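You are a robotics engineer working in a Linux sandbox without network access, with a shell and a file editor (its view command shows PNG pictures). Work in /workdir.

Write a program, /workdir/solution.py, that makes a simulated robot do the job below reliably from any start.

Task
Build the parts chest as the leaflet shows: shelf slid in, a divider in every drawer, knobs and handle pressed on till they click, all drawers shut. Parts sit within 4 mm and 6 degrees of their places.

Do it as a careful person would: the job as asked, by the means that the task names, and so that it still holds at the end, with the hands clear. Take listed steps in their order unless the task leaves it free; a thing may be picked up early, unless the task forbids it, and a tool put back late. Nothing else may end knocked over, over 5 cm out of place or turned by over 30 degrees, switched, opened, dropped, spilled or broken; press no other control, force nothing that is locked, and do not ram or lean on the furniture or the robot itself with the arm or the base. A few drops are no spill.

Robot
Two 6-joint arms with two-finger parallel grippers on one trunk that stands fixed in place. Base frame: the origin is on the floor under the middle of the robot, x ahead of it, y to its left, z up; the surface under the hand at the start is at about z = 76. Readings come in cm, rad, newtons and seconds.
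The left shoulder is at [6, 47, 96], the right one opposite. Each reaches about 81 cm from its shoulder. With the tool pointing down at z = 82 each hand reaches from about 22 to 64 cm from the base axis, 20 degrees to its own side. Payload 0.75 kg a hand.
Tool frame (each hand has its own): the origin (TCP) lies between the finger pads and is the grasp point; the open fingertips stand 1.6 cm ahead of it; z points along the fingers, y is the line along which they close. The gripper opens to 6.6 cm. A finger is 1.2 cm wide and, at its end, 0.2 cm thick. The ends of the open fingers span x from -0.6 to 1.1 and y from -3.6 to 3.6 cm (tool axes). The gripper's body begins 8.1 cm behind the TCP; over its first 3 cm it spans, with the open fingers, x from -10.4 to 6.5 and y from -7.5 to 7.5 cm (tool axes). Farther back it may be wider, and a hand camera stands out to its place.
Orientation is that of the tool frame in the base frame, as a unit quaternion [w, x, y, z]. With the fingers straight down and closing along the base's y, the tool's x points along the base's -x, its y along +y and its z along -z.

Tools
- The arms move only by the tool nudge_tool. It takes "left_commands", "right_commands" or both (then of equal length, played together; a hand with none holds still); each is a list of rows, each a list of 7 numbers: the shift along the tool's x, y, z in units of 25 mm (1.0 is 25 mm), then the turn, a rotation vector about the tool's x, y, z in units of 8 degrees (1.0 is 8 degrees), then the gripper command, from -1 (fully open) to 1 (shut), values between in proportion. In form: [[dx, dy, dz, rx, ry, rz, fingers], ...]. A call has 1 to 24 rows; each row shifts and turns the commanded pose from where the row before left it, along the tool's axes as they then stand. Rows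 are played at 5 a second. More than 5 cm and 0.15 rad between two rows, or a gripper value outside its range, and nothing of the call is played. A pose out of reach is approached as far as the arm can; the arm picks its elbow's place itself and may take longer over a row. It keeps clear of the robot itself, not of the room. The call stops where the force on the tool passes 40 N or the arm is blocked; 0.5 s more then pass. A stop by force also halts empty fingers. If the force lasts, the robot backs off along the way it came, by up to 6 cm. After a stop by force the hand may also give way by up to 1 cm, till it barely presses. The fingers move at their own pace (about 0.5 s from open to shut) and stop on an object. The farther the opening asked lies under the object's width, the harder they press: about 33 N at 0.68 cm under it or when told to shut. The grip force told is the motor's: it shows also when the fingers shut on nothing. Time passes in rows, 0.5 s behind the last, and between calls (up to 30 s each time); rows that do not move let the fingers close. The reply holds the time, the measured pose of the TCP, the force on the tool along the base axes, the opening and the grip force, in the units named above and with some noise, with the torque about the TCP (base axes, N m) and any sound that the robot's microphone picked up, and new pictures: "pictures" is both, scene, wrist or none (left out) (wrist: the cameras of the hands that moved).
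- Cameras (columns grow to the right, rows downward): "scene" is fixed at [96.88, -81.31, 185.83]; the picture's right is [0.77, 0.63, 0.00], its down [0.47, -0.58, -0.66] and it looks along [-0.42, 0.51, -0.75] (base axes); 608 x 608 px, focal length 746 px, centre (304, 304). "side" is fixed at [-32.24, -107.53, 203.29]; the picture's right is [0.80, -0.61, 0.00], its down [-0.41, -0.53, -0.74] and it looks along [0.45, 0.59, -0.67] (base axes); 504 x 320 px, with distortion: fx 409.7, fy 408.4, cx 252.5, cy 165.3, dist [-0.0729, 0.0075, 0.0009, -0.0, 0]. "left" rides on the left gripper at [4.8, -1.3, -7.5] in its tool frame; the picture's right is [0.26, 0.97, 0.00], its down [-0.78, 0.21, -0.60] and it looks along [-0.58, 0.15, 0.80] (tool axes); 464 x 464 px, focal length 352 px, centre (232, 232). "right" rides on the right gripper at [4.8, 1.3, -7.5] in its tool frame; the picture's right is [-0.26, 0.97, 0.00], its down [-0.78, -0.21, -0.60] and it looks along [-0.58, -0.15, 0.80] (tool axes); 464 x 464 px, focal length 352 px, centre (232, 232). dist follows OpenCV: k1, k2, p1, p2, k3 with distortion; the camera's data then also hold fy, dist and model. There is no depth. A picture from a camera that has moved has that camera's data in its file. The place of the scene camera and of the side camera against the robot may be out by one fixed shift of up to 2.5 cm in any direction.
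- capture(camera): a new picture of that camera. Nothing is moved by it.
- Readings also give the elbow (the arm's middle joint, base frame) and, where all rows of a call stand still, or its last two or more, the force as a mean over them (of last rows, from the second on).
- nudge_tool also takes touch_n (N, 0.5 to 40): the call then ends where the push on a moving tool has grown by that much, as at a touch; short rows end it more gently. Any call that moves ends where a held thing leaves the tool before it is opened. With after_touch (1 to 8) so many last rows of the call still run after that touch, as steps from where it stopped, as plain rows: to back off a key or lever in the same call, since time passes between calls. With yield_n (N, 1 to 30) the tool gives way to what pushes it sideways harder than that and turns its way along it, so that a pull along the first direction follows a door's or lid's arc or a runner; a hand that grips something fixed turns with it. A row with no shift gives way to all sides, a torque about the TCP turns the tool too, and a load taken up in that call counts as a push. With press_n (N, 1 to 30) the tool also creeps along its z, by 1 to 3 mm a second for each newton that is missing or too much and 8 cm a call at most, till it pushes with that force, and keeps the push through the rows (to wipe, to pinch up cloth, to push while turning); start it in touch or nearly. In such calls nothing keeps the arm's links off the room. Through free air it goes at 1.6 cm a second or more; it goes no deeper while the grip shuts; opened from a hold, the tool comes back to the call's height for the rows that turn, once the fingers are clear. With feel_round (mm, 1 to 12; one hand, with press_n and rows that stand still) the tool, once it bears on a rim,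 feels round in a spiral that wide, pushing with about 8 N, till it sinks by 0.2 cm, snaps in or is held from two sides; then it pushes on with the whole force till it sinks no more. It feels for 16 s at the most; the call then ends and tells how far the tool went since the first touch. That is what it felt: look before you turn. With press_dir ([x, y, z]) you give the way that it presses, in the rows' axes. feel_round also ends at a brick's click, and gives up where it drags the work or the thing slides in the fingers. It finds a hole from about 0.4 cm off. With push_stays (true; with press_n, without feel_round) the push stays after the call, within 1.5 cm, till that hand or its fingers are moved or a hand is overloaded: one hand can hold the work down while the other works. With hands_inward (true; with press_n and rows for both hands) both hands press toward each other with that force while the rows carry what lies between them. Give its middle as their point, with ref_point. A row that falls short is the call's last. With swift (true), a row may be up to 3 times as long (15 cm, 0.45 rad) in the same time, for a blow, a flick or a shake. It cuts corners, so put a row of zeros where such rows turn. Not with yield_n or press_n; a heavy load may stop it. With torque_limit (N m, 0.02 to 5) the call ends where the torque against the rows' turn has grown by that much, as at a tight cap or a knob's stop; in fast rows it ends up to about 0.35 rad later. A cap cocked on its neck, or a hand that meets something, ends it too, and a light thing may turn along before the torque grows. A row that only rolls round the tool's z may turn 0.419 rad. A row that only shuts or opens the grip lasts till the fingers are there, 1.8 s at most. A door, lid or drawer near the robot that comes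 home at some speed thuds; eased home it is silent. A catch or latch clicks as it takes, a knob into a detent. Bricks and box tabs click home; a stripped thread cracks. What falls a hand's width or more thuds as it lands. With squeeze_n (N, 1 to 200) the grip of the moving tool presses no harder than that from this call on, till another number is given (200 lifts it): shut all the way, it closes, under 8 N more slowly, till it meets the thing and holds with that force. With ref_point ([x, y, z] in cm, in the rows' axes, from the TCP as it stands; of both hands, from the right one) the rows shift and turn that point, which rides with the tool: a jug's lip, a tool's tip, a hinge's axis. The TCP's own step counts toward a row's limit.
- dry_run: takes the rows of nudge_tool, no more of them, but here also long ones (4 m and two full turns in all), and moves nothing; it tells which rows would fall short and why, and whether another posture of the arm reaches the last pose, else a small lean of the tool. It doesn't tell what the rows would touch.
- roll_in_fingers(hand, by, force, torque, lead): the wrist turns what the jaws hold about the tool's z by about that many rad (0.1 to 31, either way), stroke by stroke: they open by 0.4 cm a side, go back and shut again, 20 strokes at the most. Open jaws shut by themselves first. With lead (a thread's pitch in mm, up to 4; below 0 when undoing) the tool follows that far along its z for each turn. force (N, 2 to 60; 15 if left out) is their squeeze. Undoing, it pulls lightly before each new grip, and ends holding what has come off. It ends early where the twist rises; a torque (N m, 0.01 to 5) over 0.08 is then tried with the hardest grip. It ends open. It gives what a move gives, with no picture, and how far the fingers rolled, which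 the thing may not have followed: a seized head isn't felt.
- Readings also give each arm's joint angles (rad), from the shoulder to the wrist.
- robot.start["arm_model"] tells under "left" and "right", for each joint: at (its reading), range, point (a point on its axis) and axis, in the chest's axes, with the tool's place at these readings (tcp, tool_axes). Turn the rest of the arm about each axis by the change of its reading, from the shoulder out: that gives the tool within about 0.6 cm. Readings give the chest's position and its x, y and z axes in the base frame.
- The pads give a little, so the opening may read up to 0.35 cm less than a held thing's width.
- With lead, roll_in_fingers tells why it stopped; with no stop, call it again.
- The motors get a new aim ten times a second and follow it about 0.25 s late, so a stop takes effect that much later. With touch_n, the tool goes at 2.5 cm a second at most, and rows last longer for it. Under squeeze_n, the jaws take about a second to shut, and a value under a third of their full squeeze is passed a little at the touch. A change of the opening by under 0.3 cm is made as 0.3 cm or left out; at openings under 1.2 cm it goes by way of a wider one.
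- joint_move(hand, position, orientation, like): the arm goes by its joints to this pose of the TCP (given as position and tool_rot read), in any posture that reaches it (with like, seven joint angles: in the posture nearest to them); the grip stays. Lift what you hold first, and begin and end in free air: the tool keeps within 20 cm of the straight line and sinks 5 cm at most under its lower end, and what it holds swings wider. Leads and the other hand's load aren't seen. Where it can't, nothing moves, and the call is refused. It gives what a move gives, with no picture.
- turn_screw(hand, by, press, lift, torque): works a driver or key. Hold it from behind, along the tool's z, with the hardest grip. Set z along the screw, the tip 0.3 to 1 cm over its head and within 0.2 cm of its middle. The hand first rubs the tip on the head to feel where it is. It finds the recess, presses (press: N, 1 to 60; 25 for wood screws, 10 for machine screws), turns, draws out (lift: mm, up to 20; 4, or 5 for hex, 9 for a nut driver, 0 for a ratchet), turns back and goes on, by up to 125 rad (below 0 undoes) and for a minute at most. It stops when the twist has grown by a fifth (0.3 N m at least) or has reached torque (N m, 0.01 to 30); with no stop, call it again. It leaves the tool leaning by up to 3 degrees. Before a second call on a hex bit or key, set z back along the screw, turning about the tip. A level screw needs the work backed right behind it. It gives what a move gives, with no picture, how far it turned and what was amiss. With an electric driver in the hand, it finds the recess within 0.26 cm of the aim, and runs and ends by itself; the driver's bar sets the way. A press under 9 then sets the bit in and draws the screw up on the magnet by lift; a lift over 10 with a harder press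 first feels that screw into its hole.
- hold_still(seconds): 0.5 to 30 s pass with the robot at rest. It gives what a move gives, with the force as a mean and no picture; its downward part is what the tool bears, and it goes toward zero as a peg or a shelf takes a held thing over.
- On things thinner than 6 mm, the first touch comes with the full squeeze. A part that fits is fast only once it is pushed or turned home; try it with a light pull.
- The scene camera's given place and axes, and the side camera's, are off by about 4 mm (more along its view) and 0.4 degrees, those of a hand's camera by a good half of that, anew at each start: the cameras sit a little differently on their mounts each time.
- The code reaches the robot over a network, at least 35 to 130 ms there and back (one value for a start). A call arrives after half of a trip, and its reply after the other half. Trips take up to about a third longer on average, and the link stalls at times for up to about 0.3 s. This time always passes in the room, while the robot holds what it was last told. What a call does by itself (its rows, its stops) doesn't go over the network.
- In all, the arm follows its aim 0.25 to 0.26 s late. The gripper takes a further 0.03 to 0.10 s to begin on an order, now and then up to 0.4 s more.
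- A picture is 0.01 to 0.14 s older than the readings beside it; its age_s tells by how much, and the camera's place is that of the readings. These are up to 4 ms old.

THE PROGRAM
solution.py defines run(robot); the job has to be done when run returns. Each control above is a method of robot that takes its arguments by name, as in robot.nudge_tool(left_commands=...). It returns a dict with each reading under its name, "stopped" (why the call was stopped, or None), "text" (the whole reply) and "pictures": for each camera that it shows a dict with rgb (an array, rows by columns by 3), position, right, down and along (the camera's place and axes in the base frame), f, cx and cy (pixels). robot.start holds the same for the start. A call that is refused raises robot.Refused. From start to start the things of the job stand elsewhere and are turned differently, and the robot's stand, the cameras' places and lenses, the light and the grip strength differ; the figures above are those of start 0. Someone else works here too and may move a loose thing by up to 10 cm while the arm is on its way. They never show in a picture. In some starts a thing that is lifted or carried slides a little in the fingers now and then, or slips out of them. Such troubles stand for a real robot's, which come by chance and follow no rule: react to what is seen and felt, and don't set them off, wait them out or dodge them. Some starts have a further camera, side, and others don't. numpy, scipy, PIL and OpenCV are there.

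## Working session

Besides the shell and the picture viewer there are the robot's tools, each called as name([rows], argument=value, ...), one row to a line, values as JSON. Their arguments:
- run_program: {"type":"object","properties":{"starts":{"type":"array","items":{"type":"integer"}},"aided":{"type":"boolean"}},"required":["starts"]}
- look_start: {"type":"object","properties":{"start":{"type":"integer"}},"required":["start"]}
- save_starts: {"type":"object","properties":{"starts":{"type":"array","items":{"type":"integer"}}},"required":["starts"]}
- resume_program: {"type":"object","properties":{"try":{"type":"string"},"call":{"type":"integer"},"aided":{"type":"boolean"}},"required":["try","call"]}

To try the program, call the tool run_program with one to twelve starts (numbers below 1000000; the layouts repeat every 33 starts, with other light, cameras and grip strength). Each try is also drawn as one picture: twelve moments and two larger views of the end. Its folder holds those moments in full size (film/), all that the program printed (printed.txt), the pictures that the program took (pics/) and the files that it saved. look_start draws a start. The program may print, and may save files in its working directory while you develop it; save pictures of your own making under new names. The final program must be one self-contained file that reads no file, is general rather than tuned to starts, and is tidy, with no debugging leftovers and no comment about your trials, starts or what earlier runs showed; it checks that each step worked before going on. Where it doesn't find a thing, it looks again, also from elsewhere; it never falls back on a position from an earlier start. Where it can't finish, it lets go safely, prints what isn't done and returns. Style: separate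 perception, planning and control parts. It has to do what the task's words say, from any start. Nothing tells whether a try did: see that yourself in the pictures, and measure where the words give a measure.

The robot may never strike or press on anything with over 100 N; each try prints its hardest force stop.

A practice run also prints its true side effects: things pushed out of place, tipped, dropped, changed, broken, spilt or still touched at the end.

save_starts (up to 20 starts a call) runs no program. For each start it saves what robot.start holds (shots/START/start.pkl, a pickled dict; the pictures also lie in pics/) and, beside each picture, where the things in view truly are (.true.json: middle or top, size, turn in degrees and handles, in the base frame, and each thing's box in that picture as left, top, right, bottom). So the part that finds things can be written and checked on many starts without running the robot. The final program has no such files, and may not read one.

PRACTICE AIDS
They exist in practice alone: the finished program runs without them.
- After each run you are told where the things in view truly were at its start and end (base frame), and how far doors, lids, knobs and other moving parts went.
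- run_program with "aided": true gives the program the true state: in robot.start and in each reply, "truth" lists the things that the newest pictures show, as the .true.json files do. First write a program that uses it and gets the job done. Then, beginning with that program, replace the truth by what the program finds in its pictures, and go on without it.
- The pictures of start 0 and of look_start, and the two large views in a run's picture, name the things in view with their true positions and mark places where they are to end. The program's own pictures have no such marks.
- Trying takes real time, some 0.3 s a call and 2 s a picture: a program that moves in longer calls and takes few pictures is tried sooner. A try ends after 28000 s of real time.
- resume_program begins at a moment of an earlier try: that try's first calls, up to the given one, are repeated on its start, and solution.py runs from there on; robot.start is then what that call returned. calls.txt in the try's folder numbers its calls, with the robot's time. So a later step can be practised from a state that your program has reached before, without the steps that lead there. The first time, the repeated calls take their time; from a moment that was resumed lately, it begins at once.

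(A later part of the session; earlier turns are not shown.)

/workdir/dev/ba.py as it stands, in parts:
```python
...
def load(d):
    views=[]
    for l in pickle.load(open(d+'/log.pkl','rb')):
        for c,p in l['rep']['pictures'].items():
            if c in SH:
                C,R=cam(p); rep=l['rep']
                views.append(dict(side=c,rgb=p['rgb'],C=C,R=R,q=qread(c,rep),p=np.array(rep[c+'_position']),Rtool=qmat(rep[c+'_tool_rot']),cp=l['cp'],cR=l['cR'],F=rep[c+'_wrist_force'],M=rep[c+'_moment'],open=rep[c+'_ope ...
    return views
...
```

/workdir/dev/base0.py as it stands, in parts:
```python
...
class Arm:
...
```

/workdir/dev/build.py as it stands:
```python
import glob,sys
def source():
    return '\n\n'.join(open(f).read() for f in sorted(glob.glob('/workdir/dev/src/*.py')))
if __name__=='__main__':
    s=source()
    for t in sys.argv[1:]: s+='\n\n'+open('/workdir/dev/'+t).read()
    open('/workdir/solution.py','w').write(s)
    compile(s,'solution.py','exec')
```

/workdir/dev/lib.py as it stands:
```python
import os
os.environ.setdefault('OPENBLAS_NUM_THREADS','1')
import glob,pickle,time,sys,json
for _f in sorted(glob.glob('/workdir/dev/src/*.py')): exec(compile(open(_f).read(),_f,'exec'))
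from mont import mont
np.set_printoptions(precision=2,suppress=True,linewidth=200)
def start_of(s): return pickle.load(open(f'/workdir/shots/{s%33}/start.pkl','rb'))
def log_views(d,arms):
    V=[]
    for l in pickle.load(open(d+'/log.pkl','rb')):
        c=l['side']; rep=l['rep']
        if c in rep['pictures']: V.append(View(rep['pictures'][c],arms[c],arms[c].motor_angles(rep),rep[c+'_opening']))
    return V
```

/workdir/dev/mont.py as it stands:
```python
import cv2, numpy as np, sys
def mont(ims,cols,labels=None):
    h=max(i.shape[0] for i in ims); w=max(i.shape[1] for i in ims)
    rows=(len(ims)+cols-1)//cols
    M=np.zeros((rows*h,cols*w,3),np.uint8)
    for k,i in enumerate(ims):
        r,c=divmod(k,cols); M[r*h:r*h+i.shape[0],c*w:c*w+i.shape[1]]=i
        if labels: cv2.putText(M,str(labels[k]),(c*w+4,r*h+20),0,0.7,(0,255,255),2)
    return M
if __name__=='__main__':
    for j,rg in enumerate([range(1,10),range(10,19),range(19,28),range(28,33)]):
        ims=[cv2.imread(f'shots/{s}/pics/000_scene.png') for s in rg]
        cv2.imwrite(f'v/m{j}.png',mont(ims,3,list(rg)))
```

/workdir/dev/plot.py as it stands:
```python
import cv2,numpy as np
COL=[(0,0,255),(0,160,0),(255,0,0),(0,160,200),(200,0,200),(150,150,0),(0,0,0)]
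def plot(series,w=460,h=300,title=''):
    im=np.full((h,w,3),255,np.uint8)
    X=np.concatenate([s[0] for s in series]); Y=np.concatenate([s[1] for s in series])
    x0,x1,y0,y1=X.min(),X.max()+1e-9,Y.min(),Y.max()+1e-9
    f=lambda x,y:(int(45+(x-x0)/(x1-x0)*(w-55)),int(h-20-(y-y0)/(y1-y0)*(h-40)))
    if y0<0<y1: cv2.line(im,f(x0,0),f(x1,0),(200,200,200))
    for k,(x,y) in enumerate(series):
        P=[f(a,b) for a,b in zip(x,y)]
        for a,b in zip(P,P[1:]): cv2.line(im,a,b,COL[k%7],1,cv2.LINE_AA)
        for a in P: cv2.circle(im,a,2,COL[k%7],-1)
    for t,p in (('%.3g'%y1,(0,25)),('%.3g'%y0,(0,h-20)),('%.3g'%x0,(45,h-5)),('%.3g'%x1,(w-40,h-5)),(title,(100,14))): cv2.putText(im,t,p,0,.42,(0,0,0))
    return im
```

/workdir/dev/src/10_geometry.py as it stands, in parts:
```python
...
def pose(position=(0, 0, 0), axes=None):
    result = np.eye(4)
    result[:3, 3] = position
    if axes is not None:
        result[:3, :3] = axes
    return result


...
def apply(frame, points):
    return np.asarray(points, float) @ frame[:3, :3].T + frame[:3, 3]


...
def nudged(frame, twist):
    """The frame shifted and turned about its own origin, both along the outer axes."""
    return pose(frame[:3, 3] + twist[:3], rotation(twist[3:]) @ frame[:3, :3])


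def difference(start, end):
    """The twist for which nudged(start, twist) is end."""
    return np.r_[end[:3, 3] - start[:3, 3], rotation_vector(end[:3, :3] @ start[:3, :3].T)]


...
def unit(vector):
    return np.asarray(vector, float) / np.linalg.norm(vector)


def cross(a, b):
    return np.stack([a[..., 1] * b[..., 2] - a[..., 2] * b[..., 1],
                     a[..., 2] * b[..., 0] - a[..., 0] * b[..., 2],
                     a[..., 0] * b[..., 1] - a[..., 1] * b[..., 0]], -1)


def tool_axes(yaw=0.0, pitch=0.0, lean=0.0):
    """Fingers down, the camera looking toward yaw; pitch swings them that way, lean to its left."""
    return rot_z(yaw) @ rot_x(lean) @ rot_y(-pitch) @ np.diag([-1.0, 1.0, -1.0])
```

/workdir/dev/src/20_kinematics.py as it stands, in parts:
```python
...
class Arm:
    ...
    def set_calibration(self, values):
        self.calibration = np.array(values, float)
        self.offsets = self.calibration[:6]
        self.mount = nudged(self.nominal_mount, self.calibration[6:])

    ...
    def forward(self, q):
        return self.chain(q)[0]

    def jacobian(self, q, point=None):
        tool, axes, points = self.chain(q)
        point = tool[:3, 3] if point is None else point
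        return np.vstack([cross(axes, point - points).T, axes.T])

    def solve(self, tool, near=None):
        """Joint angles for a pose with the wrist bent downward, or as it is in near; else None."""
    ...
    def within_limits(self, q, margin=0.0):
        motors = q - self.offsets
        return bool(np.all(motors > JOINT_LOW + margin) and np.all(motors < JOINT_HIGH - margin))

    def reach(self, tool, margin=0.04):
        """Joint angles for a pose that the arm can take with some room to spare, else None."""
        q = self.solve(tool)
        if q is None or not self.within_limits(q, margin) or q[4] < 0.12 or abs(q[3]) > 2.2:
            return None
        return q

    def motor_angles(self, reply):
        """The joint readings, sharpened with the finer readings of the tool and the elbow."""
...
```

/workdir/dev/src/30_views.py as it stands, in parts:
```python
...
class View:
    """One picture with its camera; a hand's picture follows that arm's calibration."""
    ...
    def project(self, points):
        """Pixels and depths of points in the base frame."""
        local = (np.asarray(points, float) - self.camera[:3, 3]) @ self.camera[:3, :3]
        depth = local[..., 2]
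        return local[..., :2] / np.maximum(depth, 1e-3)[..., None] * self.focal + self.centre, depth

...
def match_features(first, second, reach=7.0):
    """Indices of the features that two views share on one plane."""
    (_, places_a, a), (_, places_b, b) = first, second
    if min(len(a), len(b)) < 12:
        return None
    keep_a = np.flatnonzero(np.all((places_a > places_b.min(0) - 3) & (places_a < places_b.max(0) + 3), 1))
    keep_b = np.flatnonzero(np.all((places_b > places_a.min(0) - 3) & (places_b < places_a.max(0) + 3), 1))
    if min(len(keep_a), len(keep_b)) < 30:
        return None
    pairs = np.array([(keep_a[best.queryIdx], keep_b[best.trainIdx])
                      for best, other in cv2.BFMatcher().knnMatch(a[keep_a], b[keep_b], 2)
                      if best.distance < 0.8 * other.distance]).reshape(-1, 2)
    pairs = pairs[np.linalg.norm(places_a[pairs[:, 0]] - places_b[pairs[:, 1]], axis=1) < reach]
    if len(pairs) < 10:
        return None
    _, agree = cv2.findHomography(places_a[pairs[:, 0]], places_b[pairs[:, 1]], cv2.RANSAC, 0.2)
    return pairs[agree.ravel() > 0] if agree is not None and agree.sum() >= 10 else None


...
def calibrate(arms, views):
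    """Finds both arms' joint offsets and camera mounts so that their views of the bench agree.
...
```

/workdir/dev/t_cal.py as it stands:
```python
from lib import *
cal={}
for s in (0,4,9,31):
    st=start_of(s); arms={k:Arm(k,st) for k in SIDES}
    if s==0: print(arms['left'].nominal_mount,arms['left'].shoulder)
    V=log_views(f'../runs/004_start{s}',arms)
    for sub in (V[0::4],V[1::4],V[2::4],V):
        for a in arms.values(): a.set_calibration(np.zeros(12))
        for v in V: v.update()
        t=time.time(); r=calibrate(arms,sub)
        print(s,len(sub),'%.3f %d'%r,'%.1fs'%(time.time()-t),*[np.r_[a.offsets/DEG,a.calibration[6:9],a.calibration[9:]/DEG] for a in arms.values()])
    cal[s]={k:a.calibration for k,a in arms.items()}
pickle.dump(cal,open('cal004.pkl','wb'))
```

```bash
cd /workdir/dev; sed -i 's/if best.distance < 0.8 \* other.distance\]).reshape(-1, 2)/if best.distance < 0.8 * other.distance], int).reshape(-1, 2)/' src/30_views.py; python3 t_cal.py | tail -16
```

```text
0 18 0.053 1093 1.8s [-0.98 -0.1   0.22  0.21 -2.6  -3.71  0.3   0.11 -0.34  0.09  0.04 -0.02] [-2.28 -0.44  0.56  3.73  2.09 -1.42  0.09  0.34 -0.31 -0.03  0.19 -0.02]
0 18 0.048 724 1.8s [-0.83 -0.1   0.23  0.21 -2.61 -3.65  0.29  0.09 -0.3   0.08  0.07 -0.02] [-2.28 -0.46  0.57  3.72  2.11 -1.44  0.06  0.29 -0.35 -0.12  0.26 -0.02]
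0 18 0.052 1067 1.8s [-0.87  0.06  0.03  0.13 -2.52 -3.62  0.29  0.09 -0.29  0.04  0.01 -0.02] [-2.58 -0.31  0.36  3.72  2.23 -1.36  0.04  0.29 -0.28 -0.13  0.2  -0.02]
0 72 0.063 19667 11.0s [-0.97  0.12  0.05  0.18 -2.46 -3.65  0.29  0.15 -0.36  0.16  0.06 -0.02] [-2.3  -0.36  0.47  3.68  2.16 -1.42  0.05  0.27 -0.35 -0.16  0.25 -0.02]
4 18 0.054 1530 1.9s [-0.03  0.57 -0.48  2.68  2.73 -0.19 -0.05 -0.05  0.13  0.04 -0.04  0.  ] [ 0.46  0.08 -0.23  1.16 -1.44  5.26  0.02  0.12  0.03 -0.17 -0.07  0.01]
4 18 0.068 1131 1.8s [ 0.18  0.34 -0.36  2.66  2.72 -0.08 -0.08 -0.09  0.18  0.03  0.08  0.01] [ 0.46  0.02 -0.18  1.13 -1.51  5.19  0.05  0.1   0.03 -0.19 -0.08  0.01]
4 18 0.064 902 1.7s [ 0.11  0.6  -0.41  2.61  2.64 -0.34 -0.13 -0.14  0.08 -0.01  0.14  0.01] [ 0.41 -0.01 -0.17  1.19 -1.48  5.2   0.04  0.11  0.06 -0.16 -0.09  0.01]
4 72 0.068 21892 11.6s [ 0.06  0.57 -0.48  2.61  2.8  -0.07 -0.09 -0.07  0.17  0.03  0.03  0.  ] [ 0.48  0.07 -0.23  1.15 -1.46  5.24  0.03  0.11  0.02 -0.17 -0.06  0.01]
9 18 0.037 1431 1.4s [-0.25  0.24 -0.36  1.54  0.27 -0.55  0.23 -0.37 -0.35  0.03 -0.    0.02] [-0.53 -0.13  0.13  1.88 -0.98 -5.11 -0.11 -0.08  0.19 -0.15 -0.19 -0.01]
9 18 0.047 1107 1.5s [-0.29  0.3  -0.4   1.46  0.34 -0.5   0.23 -0.33 -0.34  0.11 -0.02  0.01] [-0.48 -0.21  0.23  1.9  -1.01 -5.06 -0.1  -0.11  0.17 -0.18 -0.18 -0.01]
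9 18 0.043 2174 1.6s [-0.    0.27 -0.32  1.42  0.28 -0.49  0.26 -0.34 -0.32  0.11 -0.08  0.01] [-0.   -0.18  0.19  1.97 -1.02 -5.06 -0.12 -0.03  0.23 -0.05 -0.17 -0.01]
9 72 0.048 32679 10.2s [-0.31  0.26 -0.31  1.47  0.29 -0.51  0.23 -0.35 -0.35  0.08 -0.01  0.01] [-0.47 -0.1   0.13  1.92 -0.96 -5.08 -0.11 -0.08  0.19 -0.15 -0.19 -0.01]
31 18 0.069 1354 1.5s [-1.65  0.06 -0.06  3.37  2.02 -0.16 -0.06 -0.23 -0.33 -0.18  0.04  0.01] [-1.54 -0.21  0.33  2.17  4.64 -1.69 -0.14 -0.08  0.   -0.05 -0.13 -0.  ]
31 18 0.050 1069 1.5s [-1.66  0.14  0.04  3.33  2.04 -0.21 -0.03 -0.17 -0.35 -0.08 -0.07  0.01] [-1.36  0.18  0.04  2.13  4.74 -1.73 -0.08 -0.14 -0.03 -0.13 -0.21  0.  ]
31 18 0.079 1608 1.6s [-0.    0.22 -0.11  3.24  2.05  0.07 -0.01 -0.19 -0.37 -0.12 -0.08  0.01] [-0.    0.16  0.11  2.28  4.62 -1.63 -0.14 -0.02  0.03  0.06 -0.23 -0.  ]
31 72 0.079 25576 10.4s [-1.62  0.11  0.02  3.31  2.03 -0.11 -0.05 -0.21 -0.38 -0.15 -0.01  0.01] [-1.4   0.09  0.08  2.13  4.74 -1.65 -0.13 -0.1  -0.03 -0.09 -0.16 -0.  ]
```

```bash
cd /workdir/dev; cat > t.py <<'E'
from lib import *
cal=pickle.load(open('cal004.pkl','rb'))
s=4
st=start_of(s); arms={k:Arm(k,st) for k in SIDES}
for k in arms: arms[k].set_calibration(cal[s][k])
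V=[v for v in log_views(f'../runs/005_start{s}',arms) if v.arm.side=='right']
print([v.opening for v in V])
ims=[]
for v in (V[0],V[2],V[4],V[6]):
    im=(255*(v.rgb[...,::-1]/255.)**.5).astype(np.uint8); im=cv2.resize(im,None,fx=2,fy=2,interpolation=cv2.INTER_CUBIC)
    for u in range(0,464,50):
        for w in range(0,464,50): cv2.circle(im,(2*u,2*w),2,(0,255,255),-1)
    for sg in (1,-1):
        for p in ([0,0,0],[-.35,0,1.6],[.85,0,1.6]):
            uv,_=v.project(apply(v.tool,np.array(p)+[0,sg*v.opening/2,0])); cv2.circle(im,tuple((uv*2+.5).astype(int)),3,(0,0,255),-1)
    ims.append(im)
cv2.imwrite('../v/a.png',mont(ims,2))
E
python3 t.py
```

```text
[6.6, 5.3, 4.0, 2.6, 1.71, 0.6, 0.0, 6.6]
```

View /workdir/v/a.png

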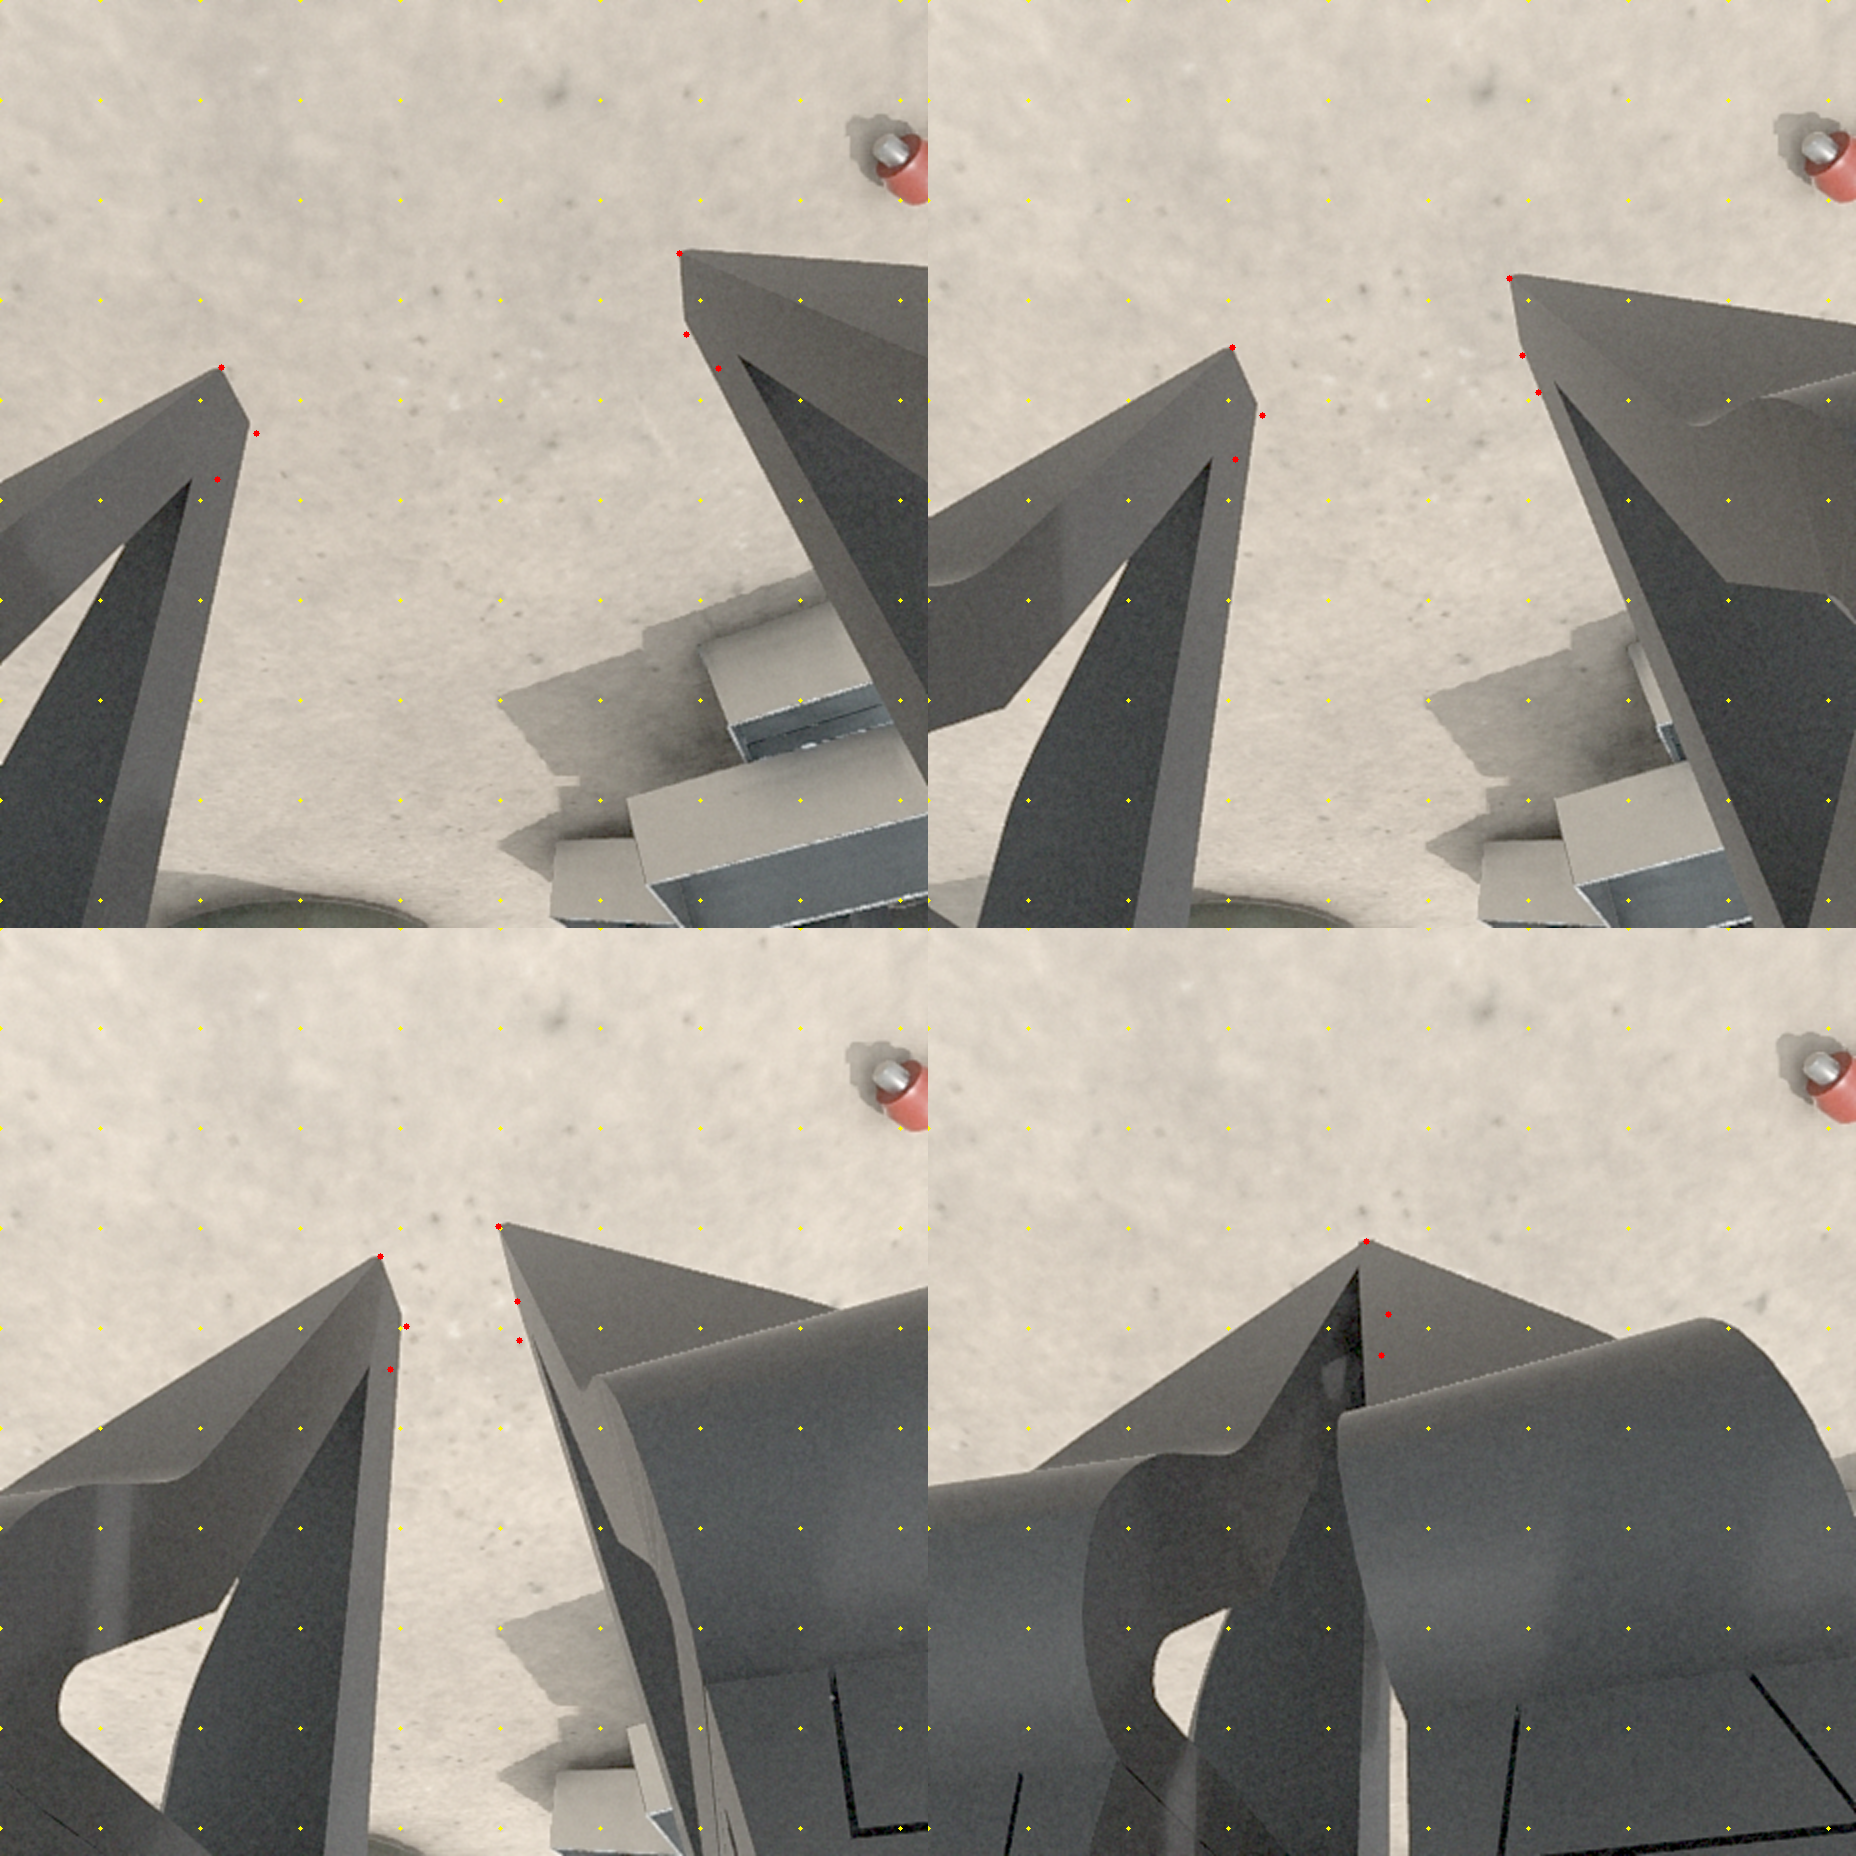

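```bash
cd /workdir/dev; cat > t.py <<'E'
from lib import *
cal=pickle.load(open('cal004.pkl','rb'))
a=Arm('right',start_of(4)); a.set_calibration(cal[4]['right']); M=a.mount
def ray(u,v,o,sg):
    d=M[:3,:3]@[((u-.5)/2-231.5)/352.2,((v-.5)/2-231.5)/352.2,1]; c=M[:3,3]-[0,sg*o/2,0]
    return c*[1,sg,1],unit(d)*[1,sg,1]
def tri(obs):
    A=np.zeros((3,3));b=np.zeros(3)
    for o in obs:
        c,d=ray(*o); P=np.eye(3)-np.outer(d,d); A+=P; b+=P@c
    return np.linalg.solve(A,b)
A=tri([(680,253,6.6,1),(581,277,4,1),(499,297,1.71,1),(221,367,6.6,-1),(304,347,4,-1),(380,328,1.71,-1)]);print('A',A)
B=tri([(684,319,6.6,1),(591,341,4,1),(249,423,6.6,-1),(329,404,4,-1),(401,385,1.71,-1)]);print('B',B)
def line(p,obs):
    N=[unit(np.cross(ray(*o)[0]-p,ray(*o)[1])) for o in obs]; u,s,v=np.linalg.svd(N); return v[-1]/-v[-1][2],s
print('far inner',line(B,[(928,760,6.6,1),(852,928,4,1),(665,927,1.71,1),(146,928,6.6,-1),(262,928,4,-1),(367,927,1.71,-1)]))
print('near outer',line(A+[0,.15,0],[(928,266,6.6,1),(928,325,4,1),(835,381,1.71,1),(0,481,6.6,-1),(0,517,4,-1),(0,564,1.71,-1),(102,542,0,-1)]))
print('near inner',line(A,[(928,358,6.6,1),(830,397,4,1),(590,452,1.71,1),(0,545,6.6,-1),(130,505,4,-1),(190,545,1.71,-1),(315,520,0,-1)]))
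print('knuckle',tri([(842,397,4,1),(600,450,1.71,1),(417,487,0,1),(100,555,1.71,-1),(232,528,0,-1)]))
print('hole apex',tri([(738,355,6.6,1),(628,381,4,1),(191,479,6.6,-1),(283,457,4,-1),(369,438,1.71,-1)]))
print('bend',tri([(78,708,4,-1),(217,683,1.71,-1),(799,581,4,1),(620,615,1.71,1)]))
E
python3 t.py
```

```text
A [0.86 0.   1.62]
B [-0.07 -0.02  1.52]
far inner (array([-0.34,  0.1 , -1.  ]), array([2.4 , 0.48, 0.04]))
near outer (array([ 0.21,  0.41, -1.  ]), array([2.63, 0.24, 0.01]))
near inner (array([ 0.18,  0.13, -1.  ]), array([2.56, 0.68, 0.06]))
knuckle [ 2.57  0.61 -4.51]
hole apex [ 0.24  0.19 -0.2 ]
bend [ 1.05  0.61 -4.32]
```

```bash
cd /workdir/dev
cat > t.py <<'E'
from lib import *
from plot import plot
np.set_printoptions(precision=1)
L=pickle.load(open(f'../runs/005_start4/log.pkl','rb'))
arms={k:Arm(k,start_of(4)) for k in SIDES}
ims=[]
for j in (0,1,2,4):
  for side in ('right',):
    a=arms[side]
    e=[l for l in L if l.get('tag')==f'j{j}' and l['side']==side]
    qc=np.array([a.solve(pose(l['cp'],l['cR'])) for l in e]); qm=np.array([a.motor_angles(l['rep']) for l in e])
    tau=np.array([a.jacobian(q).T@np.r_[np.array(l['rep'][side+'_wrist_force'])/100,l['rep'][side+'_moment']] for q,l in zip(qm,e)])
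    n=np.arange(len(e))
    ims.append(plot([(n,(qm[:,k]-qc[-1,k])*1e3) for k in range(6)]+[(n,(qc[:,j]-qc[-1,j])*1e3)],800,400,f'j{j} meas'))
    ims.append(plot([(n,tau[:,j]),(n,(qm[:,j]-qc[:,j])*[400,250,200,0,40][j])],800,400,f'j{j} tau'))
cv2.imwrite('../v/a.png',mont(ims,2))
E
python3 t.py
```

```text
(no output)
```

View /workdir/v/a.png

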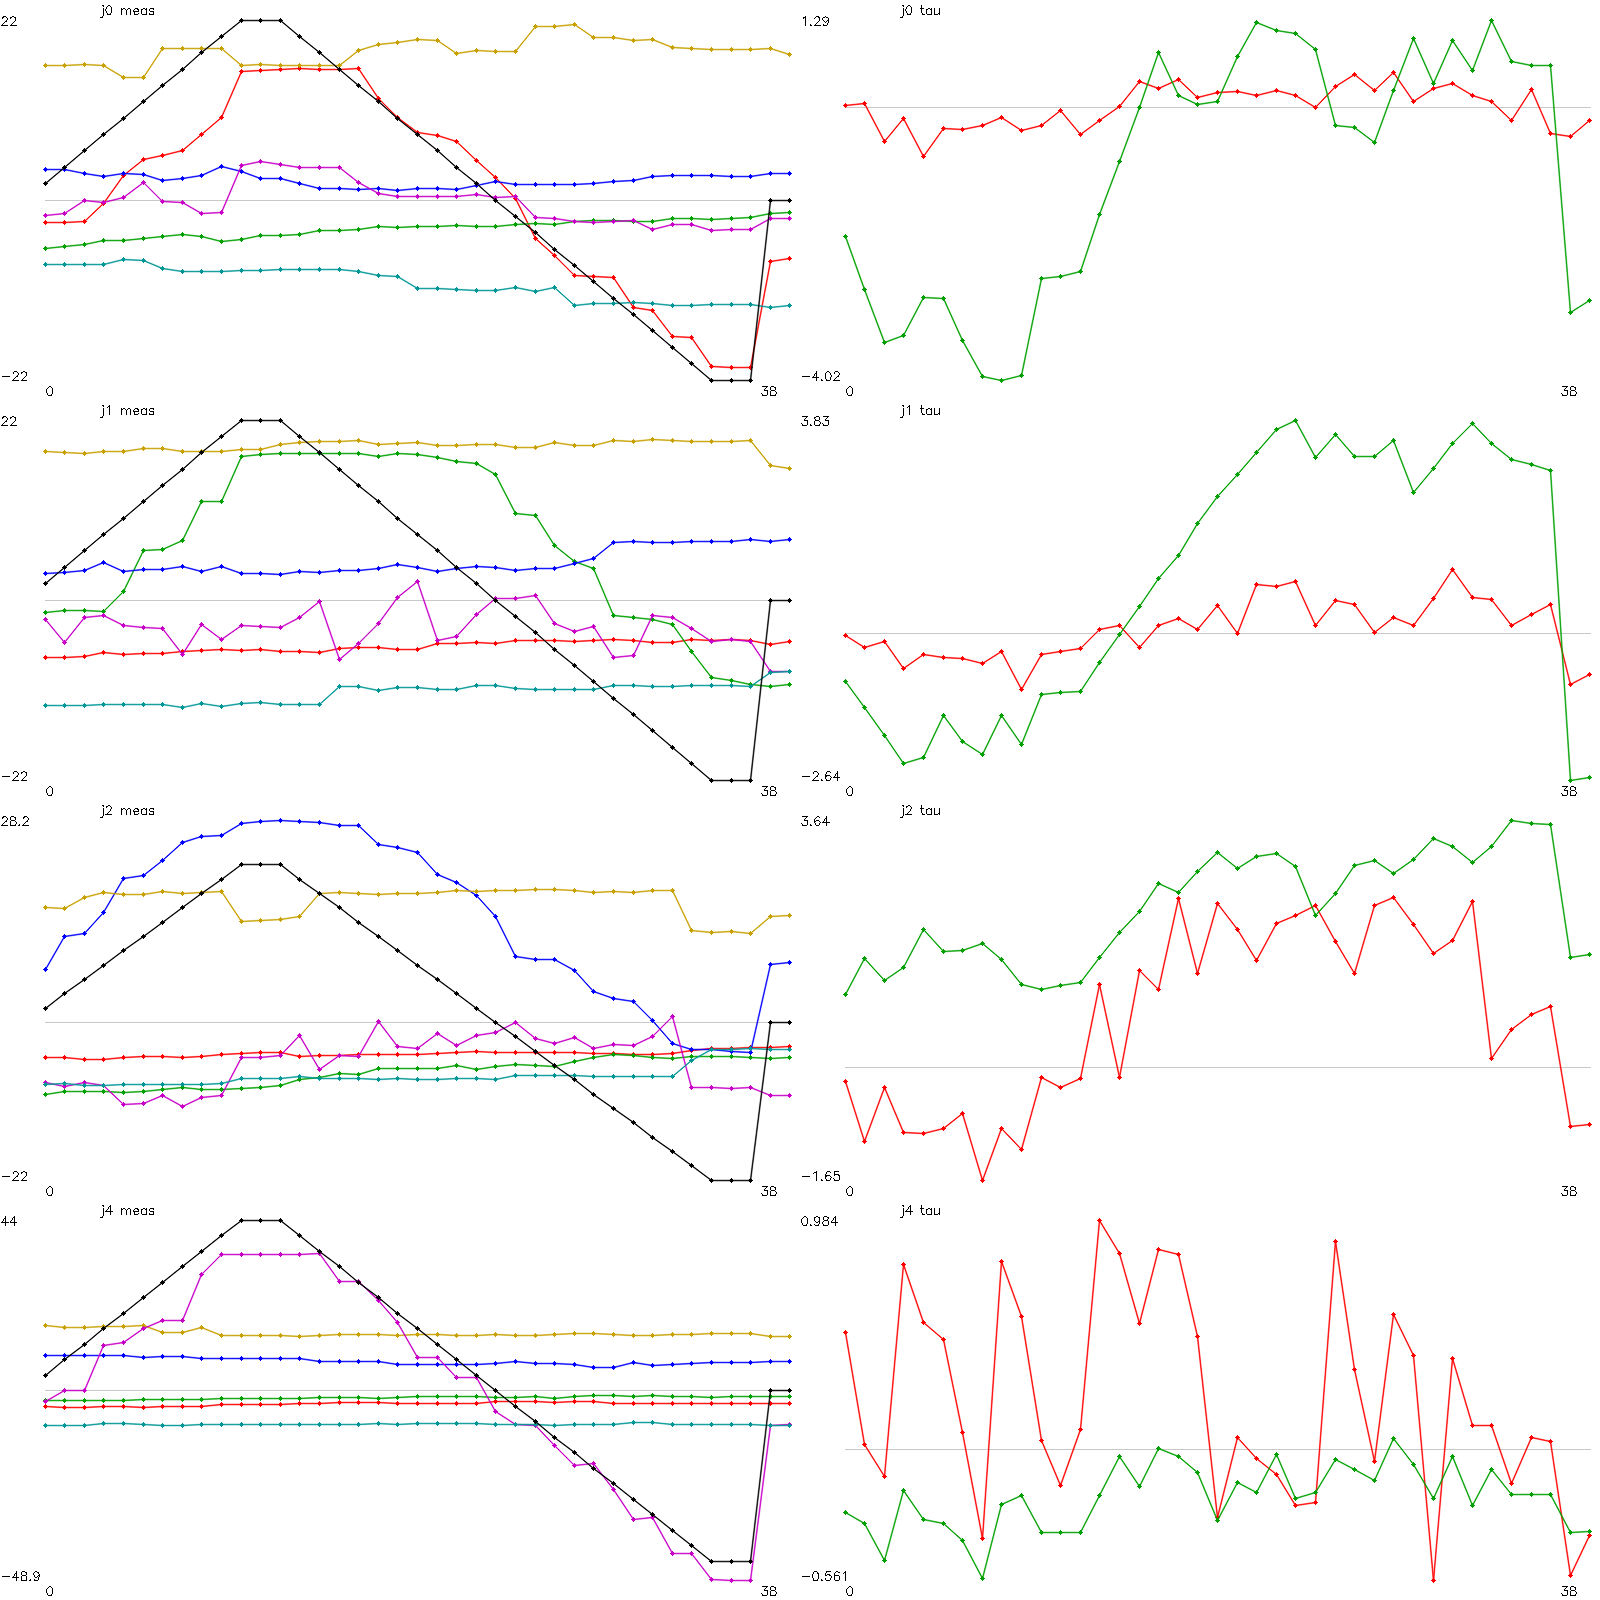

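```bash
cd /workdir/dev; cat > src/60_control.py <<'E'
# ---------------------------------------------------------------------------
# Control: one hand, steered in its true pose against friction and sag
# ---------------------------------------------------------------------------

FULL_OPENING = 6.6
FRICTION_LAG = np.array([0.0045, 0.011, 0.0035, 0.004, 0.002, 0.004])
MOVE_COST = np.array([4.0, 10.0, 4.0, 4.0, 3.0, 2.0])
MAX_ROWS = 24


class Failure(Exception):
    """A step did not work."""


class Hand:
    """Keeps track of where a hand is and where its motors aim, and moves it."""

    def __init__(self, rig, side, start):
        self.rig, self.side = rig, side
        self.arm = Arm(side, start)
        self.read(start)
        self.aim = self.motors.copy()
        self.sag = np.zeros(6)
        self.grip = 1 - 2 * self.opening / FULL_OPENING

    def read(self, reply):
        self.motors = self.arm.motor_angles(reply)
        self.opening = reply[self.side + "_opening"]
        self.squeeze = reply[self.side + "_gripper_force"]
        self.force = np.array(reply[self.side + "_wrist_force"], float)

    @property
    def q(self):
        return self.motors + self.arm.offsets

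    @property
    def tool(self):
        return self.arm.forward(self.q)

    def joints_for(self, tool, near=None):
        q = self.arm.solve(tool, self.q if near is None else near)
        if q is None or not self.arm.within_limits(q, -0.03):
            raise Failure(f"the {self.side} hand cannot reach {np.round(tool[:3, 3], 1)}")
        return q

    def rows_through(self, aims):
        """Rows that take the motors' aim through these joint angles."""
        rows, last = [], self.arm.forward(self.aim)
        for aim in aims:
            goal = self.arm.forward(aim)
            whole = difference(last, goal)
            parts = int(max(np.linalg.norm(whole[:3]) / 4.9, np.linalg.norm(whole[3:]) / 0.147)) + 1
            for _ in range(parts):
                step = np.r_[last[:3, :3].T @ whole[:3] / 2.5, last[:3, :3].T @ whole[3:] / (8 * DEG)]
                rows.append([*map(float, step / parts), float(self.grip)])
                last = nudged(last, whole / parts)
            self.aim = aim
        return rows

    def aims_along(self, path):
        """Motor aims for a path of true joint angles: each leads its joint by what friction holds back."""
        aims, last = [], self.q
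        lead = np.clip(self.aim + self.sag - self.motors, -FRICTION_LAG, FRICTION_LAG)
        for q in path:
            moving = np.abs(q - last) > 0.0007
            lead = np.where(moving, FRICTION_LAG * np.sign(q - last), 0.6 * lead)
            aims.append(q - self.arm.offsets - self.sag + lead)
            last = np.where(moving, q, last)
        self.lead = lead
        return aims

    def learn_sag(self, share):
        """Joints that were led to their place show by their miss how far they hang."""
        led = np.abs(self.lead) >= FRICTION_LAG
        self.sag += np.where(led, share, 0.0) * (self.motors - self.aim + self.lead - self.sag)

    def line(self, goal, step=4.0, start=None):
        """Joint angles along a straight way to a pose."""
        start = self.tool if start is None else start
        whole = difference(start, goal)
        count = int(max(np.linalg.norm(whole[:3]) / step, np.linalg.norm(whole[3:]) / 0.13)) + 1
        path = [self.q]
        for index in range(count):
            path.append(self.joints_for(nudged(start, whole * (index + 1) / count), path[-1]))
        return path[1:]

    def swing(self, goal, start=None):
        """Joint angles along the joints' own straight way to other joint angles."""
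        start = self.q if start is None else start
        shares = np.linspace(0, 1, 13)
        tools = [self.arm.forward(start + share * (goal - start)) for share in shares]
        steps = np.array([difference(a, b) for a, b in zip(tools, tools[1:])])
        rows = np.r_[0, np.cumsum(np.maximum(np.linalg.norm(steps[:, :3], axis=1) / 4.2,
                                             np.linalg.norm(steps[:, 3:], axis=1) / 0.13) + 1e-6)]
        marks = np.linspace(0, rows[-1], int(rows[-1]) + 2)[1:]
        return [start + share * (goal - start) for share in np.interp(marks, rows, shares)]

    def follow(self, path, rest=1, **options):
        """Moves through free air along a path of joint angles."""
        rows = self.rows_through(self.aims_along(path))
        reply = self.rig.play({self: rows + self.still(rest)}, **options)
        if not reply["stopped"]:
            self.learn_sag(0.7)
        return reply

    def still(self, count):
        return [[0.0] * 6 + [float(self.grip)]] * count

    def settle(self, goal, within=0.1, tries=6, point=(0, 0, 0), weights=(1, 1, 1), turn=1.0 * DEG):
        """Corrects until a point of the tool is that near its place; weights are along the base axes."""
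        scale = np.r_[np.array(weights) / within, [1 / turn] * 3]
        at = pose(point)
        for attempt in range(tries + 1):
            here = self.tool @ at
            miss = difference(here, goal @ at) * scale
            if np.linalg.norm(miss[:3]) < 1 and np.linalg.norm(miss[3:]) < 1:
                return True
            if attempt < tries:
                slopes = self.arm.jacobian(self.q, here[:3, 3]) * scale[:, None]
                change = np.linalg.solve(slopes.T @ slopes + np.diag((6 * MOVE_COST) ** 2), slopes.T @ miss)
                self.rig.play({self: self.rows_through(self.aims_along([self.q + change]))})
                self.learn_sag(0.5)
        return False

    def move(self, goal, within=None, step=4.0, **options):
        reply = self.follow(self.line(goal, step), **options)
        if within and not reply["stopped"]:
            self.settle(goal, within)
        return reply

    def open_to(self, width, rest=1):
        self.grip = float(np.clip(1 - 2 * width / FULL_OPENING, -1, 1))
        return self.rig.play({self: self.still(rest)})

    def look(self):
        return self.rig.look(self)[0]


class Rig:
    """The robot with both its hands."""

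    def __init__(self, robot):
        self.robot = robot
        self.hands = {side: Hand(self, side, robot.start) for side in SIDES}
        self.left, self.right = self.hands["left"], self.hands["right"]

    def play(self, rows, pictures="none", **options):
        """Plays rows of one or both hands, in as many calls as that takes, until one is stopped."""
        count = max(map(len, rows.values()))
        rows = {hand: own + hand.still(count - len(own)) for hand, own in rows.items()}
        for first in range(0, count, MAX_ROWS):
            commands = {hand.side + "_commands": own[first:first + MAX_ROWS] for hand, own in rows.items()}
            last = first + MAX_ROWS >= count
            reply = self.robot.nudge_tool(**commands, pictures=pictures if last else "none", **options)
            for hand in self.hands.values():
                hand.read(reply)
            if reply["stopped"]:
                for hand in rows:
                    hand.aim = hand.motors - hand.sag
                break
        return reply

    def follow(self, paths, rest=1, **options):
        reply = self.play({hand: hand.rows_through(hand.aims_along(path)) + hand.still(rest)
                           for hand, path in paths.items()}, **options)
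        if not reply["stopped"]:
            for hand in paths:
                hand.learn_sag(0.7)
        return reply

    def views(self, reply):
        return [View(reply["pictures"][side], hand.arm, hand.motors, hand.opening)
                for side, hand in self.hands.items() if side in reply["pictures"]]

    def look(self, *hands):
        return self.views(self.play({hand: hand.still(1) for hand in hands}, pictures="wrist"))
E
cat > src/80_job.py <<'E'
# TCP x, distance to the hand's own side, z; then yaw, pitch and lean toward the middle, in degrees
TOUR = [((38, 4, 100), (0, 0, 0)), ((45, 6, 100), (55, 15, 0)), ((48, 14, 97), (-70, -10, 22)),
        ((40, 20, 103), (-15, -8, 0)), ((53, 26, 102), (0, 12, 0)), ((52, 32, 94), (120, -12, -25)),
        ((39, 40, 100), (5, -8, 0)), ((56, 44, 102), (-10, 5, 0)), ((52, 58, 98), (85, 5, -12)),
        ((42, 58, 100), (-20, 0, 10)), ((46, 36, 92), (-80, 0, -20))]


def tour_pose(hand, stop):
    (x, y, z), (yaw, pitch, lean) = stop
    sign = hand.arm.sign
    return pose((x, sign * y, z), tool_axes(-sign * yaw * DEG, pitch * DEG, -sign * lean * DEG))


def survey(rig):
    views = []
    for stops in zip(TOUR, TOUR[6:] + TOUR[:6]):
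        paths = {hand: hand.swing(hand.joints_for(tour_pose(hand, stop)))
                 for hand, stop in zip((rig.right, rig.left), stops)}
        views += rig.views(rig.follow(paths, rest=3, pictures="wrist"))
    print("calibration", calibrate({side: hand.arm for side, hand in rig.hands.items()}, views))
    return views
E
cat > devtail.py <<'E'
import pickle, time
np.set_printoptions(precision=2, suppress=True, linewidth=200)
CALLS = []
class Spy:
    """logs all calls (without pixels, which the run folder keeps)"""
    def __init__(s, robot): s.r = robot; s.start = robot.start; s.Refused = robot.Refused; s.last = robot.start
    def __getattr__(s, name):
        f = getattr(s.r, name)
        def call(**kw):
            rep = f(**kw); s.last = rep
            CALLS.append((name, kw, {k: v for k, v in rep.items() if k != 'pictures'}))
            return rep
        return call
LOGF = open('log.txt', 'w', buffering=1)
def log(*a): print(f'[{len(CALLS)}]', *a, file=LOGF)
SAVED = {}
def keep(tag, views):
    for v in (views if isinstance(views, list) else [views]):
        SAVED.setdefault(tag, []).append(dict(png=cv2.imencode('.png', v.rgb)[1], side=v.arm.side if v.arm else None, motors=v.motors, opening=v.opening, camera=v.camera, f=v.focal, call=len(CALLS)))
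def dump(rig):
    pickle.dump(dict(calls=CALLS, saved=SAVED, cal={s: h.arm.calibration for s, h in rig.hands.items()}), open('dump.pkl', 'wb'))
def truth(rig, name):
    return [t for t in rig.robot.last.get('truth', []) if name in t['name']]
def go(hand, p, yaw=0, pitch=0, lean=0, **kw):
    return hand.move(pose(p, tool_axes(yaw * DEG, pitch * DEG, lean * DEG)), **kw)
def run(robot):
    rig = Rig(Spy(robot))
    try: experiment(rig)
    except Exception:
        import traceback; log(traceback.format_exc()); print(traceback.format_exc()[-600:])
    finally: dump(rig)
E
cat >> lib.py <<'E'
def load_run(d):
    D=pickle.load(open(d+'/dump.pkl','rb')); s=int(d.rstrip('/').split('start')[-1])
    arms={k:Arm(k,start_of(s)) for k in SIDES}
    for k in arms: arms[k].set_calibration(D['cal'][k])
    V={}
    for tag,L in D['saved'].items():
        V[tag]=[]
        for e in L:
            rgb=cv2.imdecode(e['png'],1); pic=dict(rgb=rgb,f=e['f'],cx=rgb.shape[1]/2,cy=rgb.shape[0]/2)
            if e['side']: v=View(pic,arms[e['side']],e['motors'],e['opening'])
            else:
                C=e['camera']; v=View(dict(pic,right=C[:3,0],down=C[:3,1],along=C[:3,2],position=C[:3,3]))
            v.call=e['call']; V[tag].append(v)
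    return D,arms,V
def bgr(v,scale=1,gamma=1):
    im=(255*(v.rgb[...,::-1]/255.)**gamma).astype(np.uint8)
    return cv2.resize(im,None,fx=scale,fy=scale,interpolation=cv2.INTER_CUBIC) if scale!=1 else im.copy()
def flip(im): return cv2.rotate(im,cv2.ROTATE_180)
E
cat > t.py <<'E'
from lib import *
class R: start=start_of(0)
rig=Rig(R)
for s in TOUR:
    print(s,rig.right.arm.reach(tour_pose(rig.right,s)))
E
python3 t.py
cat > e1.py <<'E'
def experiment(rig):
    L, R = rig.left, rig.right
    keep('tour', survey(rig))
    rng = np.random.default_rng(0)
    go(L, (38, 30, 102)); go(R, (48, -25, 95))
    for i in range(12):
        goal = pose(np.array([48, -25, 92]) + rng.normal(size=3) * 1.5, tool_axes(0, .2))
        R.move(goal); errs = [np.linalg.norm(difference(R.tool, goal)[:3])]
        for k in range(8):
            R.settle(goal, .03, 1); errs.append(np.linalg.norm(difference(R.tool, goal)[:3]))
        log('settle', np.array(errs) * 10, 'sag', R.sag * 1e3)
    def shots(tag, h, poses):
        for p, a in poses:
            try:
                go(h, p, *a, within=.3); keep(tag, h.look())
            except Failure as e: log(e)
    # start 31
    shots('divider', R, [((52, -17, 85), (0, 0)), ((52, -17.2, 83), (20, 10)), ((52, -13, 83), (-75, 0)), ((52, -14, 83), (-90, 20)),((52, -16, 90), (0, 0))])
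    shots('shelf', R, [((59, -24, 88), (0, 0)), ((59, -29, 83), (0, 10)), ((60, -19, 83), (0, 10)), ((60, -30, 84), (75, 15)), ((60, -24, 92), (0, 0))])
    shots('knob', R, [((61, -41, 90), (0, 0)), ((61, -41, 79.5), (14, 0)), ((61, -41, 79), (100, 0)), ((61, -41, 79), (-76, 0)), ((61, -41, 80), (-76, 30)), ((58, -36, 92), (0, 0))])
    shots('handle', R, [((50, -10, 92), (30, 10)), ((52, -4, 86), (60, 15)), ((50, -5, 82), (0, 15, 15)), ((50, -5, 92), (30, 15)), ((36, -30, 100), (0, 0))])
    shots('drawer', L, [((46, 32.4, 88), (0, 0)), ((46.5, 32.4, 83), (0, 0)), ((45.5, 32.4, 82.5), (0, -15)), ((47, 32.4, 82.5), (90, 0)), ((47, 32.4, 82.5), (-90, 0)),((47, 33, 83), (-90, -15)),
                        ((42, 32.4, 83), (0, 20)), ((38, 32.4, 82), (0, 30)), ((39, 32.4, 78), (0, 40)), ((36, 32.4, 88), (0, 20))])
    shots('case', L, [((40, 10, 92), (0, 20)), ((48, 10, 86), (0, 30)), ((44, 10, 82), (0, 45)), ((51, 13, 84), (10, 35)), ((51, 6, 84), (-25, 35)), ((45, 10, 93), (0, 20)), ((55, 12, 92), (0, 15)), ((58, 13, 89.5), (0, 15)), ((56, 13, 89.5), (-30, 30)), ((50, 12, 97), (0, 15))])
E
python3 build.py devtail.py e1.py
```

```text
((38, 4, 100), (0, 0, 0)) [0.93 0.71 0.69 0.   1.74 0.93]
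((45, 6, 100), (55, 15, 0)) [ 0.8   0.58  0.93  0.04  1.36 -0.17]
((48, 14, 97), (-70, -10, 22)) [0.64 0.36 1.44 0.07 0.93 1.8 ]
((40, 20, 103), (-15, -8, 0)) [0.62 0.32 1.24 0.11 1.67 0.89]
((53, 26, 102), (0, 12, 0)) [ 0.46  0.42  1.13 -0.09  1.4   0.46]
((52, 32, 94), (120, -12, -25)) [ 0.37  0.21  1.78 -0.23  0.7  -1.53]
((39, 40, 100), (5, -8, 0)) [0.2  0.04 1.73 0.02 1.51 0.11]
((56, 44, 102), (-10, 5, 0)) [ 0.07  0.45  1.07 -0.02  1.54  0.24]
((52, 58, 98), (85, 5, -12)) [-0.29  0.28  1.48  0.14  1.2  -1.82]
((42, 58, 100), (-20, 0, 10)) [-0.39  0.07  1.69  0.18  1.39 -0.07]
((46, 36, 92), (-80, 0, -20)) [0.26 0.5  1.37 0.03 1.62 1.65]
```

run_program(starts=[31])

```text
start 31: the program ran to its end; ended at 259 s after 217 calls; force stops 0; side effects: none; picture: runs/006_start31/film.png
truly, at the start (base frame, cm): chest case middle [59.3, 9.5, 81.3], turned -91.0 degrees; ribbed shelf middle [61.2, -23.7, 78.3], turned -88.0 degrees; small steel drawer middle [45.0, 42.1, 77.8], turned -129.0 degrees; drawer divider middle [52.2, -15.5, 78.4], turned -90.0 degrees; small steel drawer middle [46.4, 32.4, 77.8], turned -90.0 degrees; drawer divider middle [52.2, -18.7, 78.4], turned -90.0 degrees; small steel drawer middle [43.6, 21.8, 77.8], turned -64.0 degrees; drawer divider middle [52.2, -21.9, 78.4], turned -90.0 degrees; small steel drawer middle [58.2, 42.7, 77.8], turned -104.0 degrees; drawer divider middle [52.2, -25.1, 78.4], turned -90.0 degrees; small steel drawer middle [59.7, 30.3, 77.8], turned -98.0 degrees; drawer divider middle [52.2, -28.3, 78.4], turned -90.0 degrees; small steel drawer middle [58.4, 22.9, 77.8], turned -90.0 degrees; drawer divider middle [52.2, -31.5, 78.4], turned -90.0 degrees; red knob middle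 [61.3, -41.2, 76.9], turned 14.0 degrees; red knob middle [43.7, -3.5, 76.8], turned -92.0 degrees
truly, at the end (base frame, cm): chest case middle [59.3, 9.5, 81.3], turned -91.0 degrees; ribbed shelf middle [61.2, -23.7, 78.3], turned -88.0 degrees; small steel drawer middle [45.0, 42.1, 77.8], turned -129.0 degrees; drawer divider middle [52.2, -15.5, 78.4], turned -90.0 degrees; small steel drawer middle [46.4, 32.4, 77.8], turned -90.0 degrees; drawer divider middle [52.2, -18.7, 78.4], turned -90.0 degrees; small steel drawer middle [43.6, 21.8, 77.8], turned -64.0 degrees; drawer divider middle [52.2, -21.9, 78.4], turned -90.0 degrees; small steel drawer middle [58.2, 42.7, 77.8], turned -104.0 degrees; drawer divider middle [52.2, -25.1, 78.4], turned -90.0 degrees; small steel drawer middle [59.7, 30.3, 77.8], turned -98.0 degrees; drawer divider middle [52.2, -28.3, 78.4], turned -90.0 degrees; small steel drawer middle [58.4, 22.9, 77.8], turned -90.0 degrees; drawer divider middle [52.2, -31.5, 78.4], turned -90.0 degrees; red knob middle [61.3, -41.2, 76.9], turned 14.0 degrees; red knob middle [43.7, -3.5, 76.8], turned -92.0 degrees
calibration (0.059962606943964825, 2604)
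```

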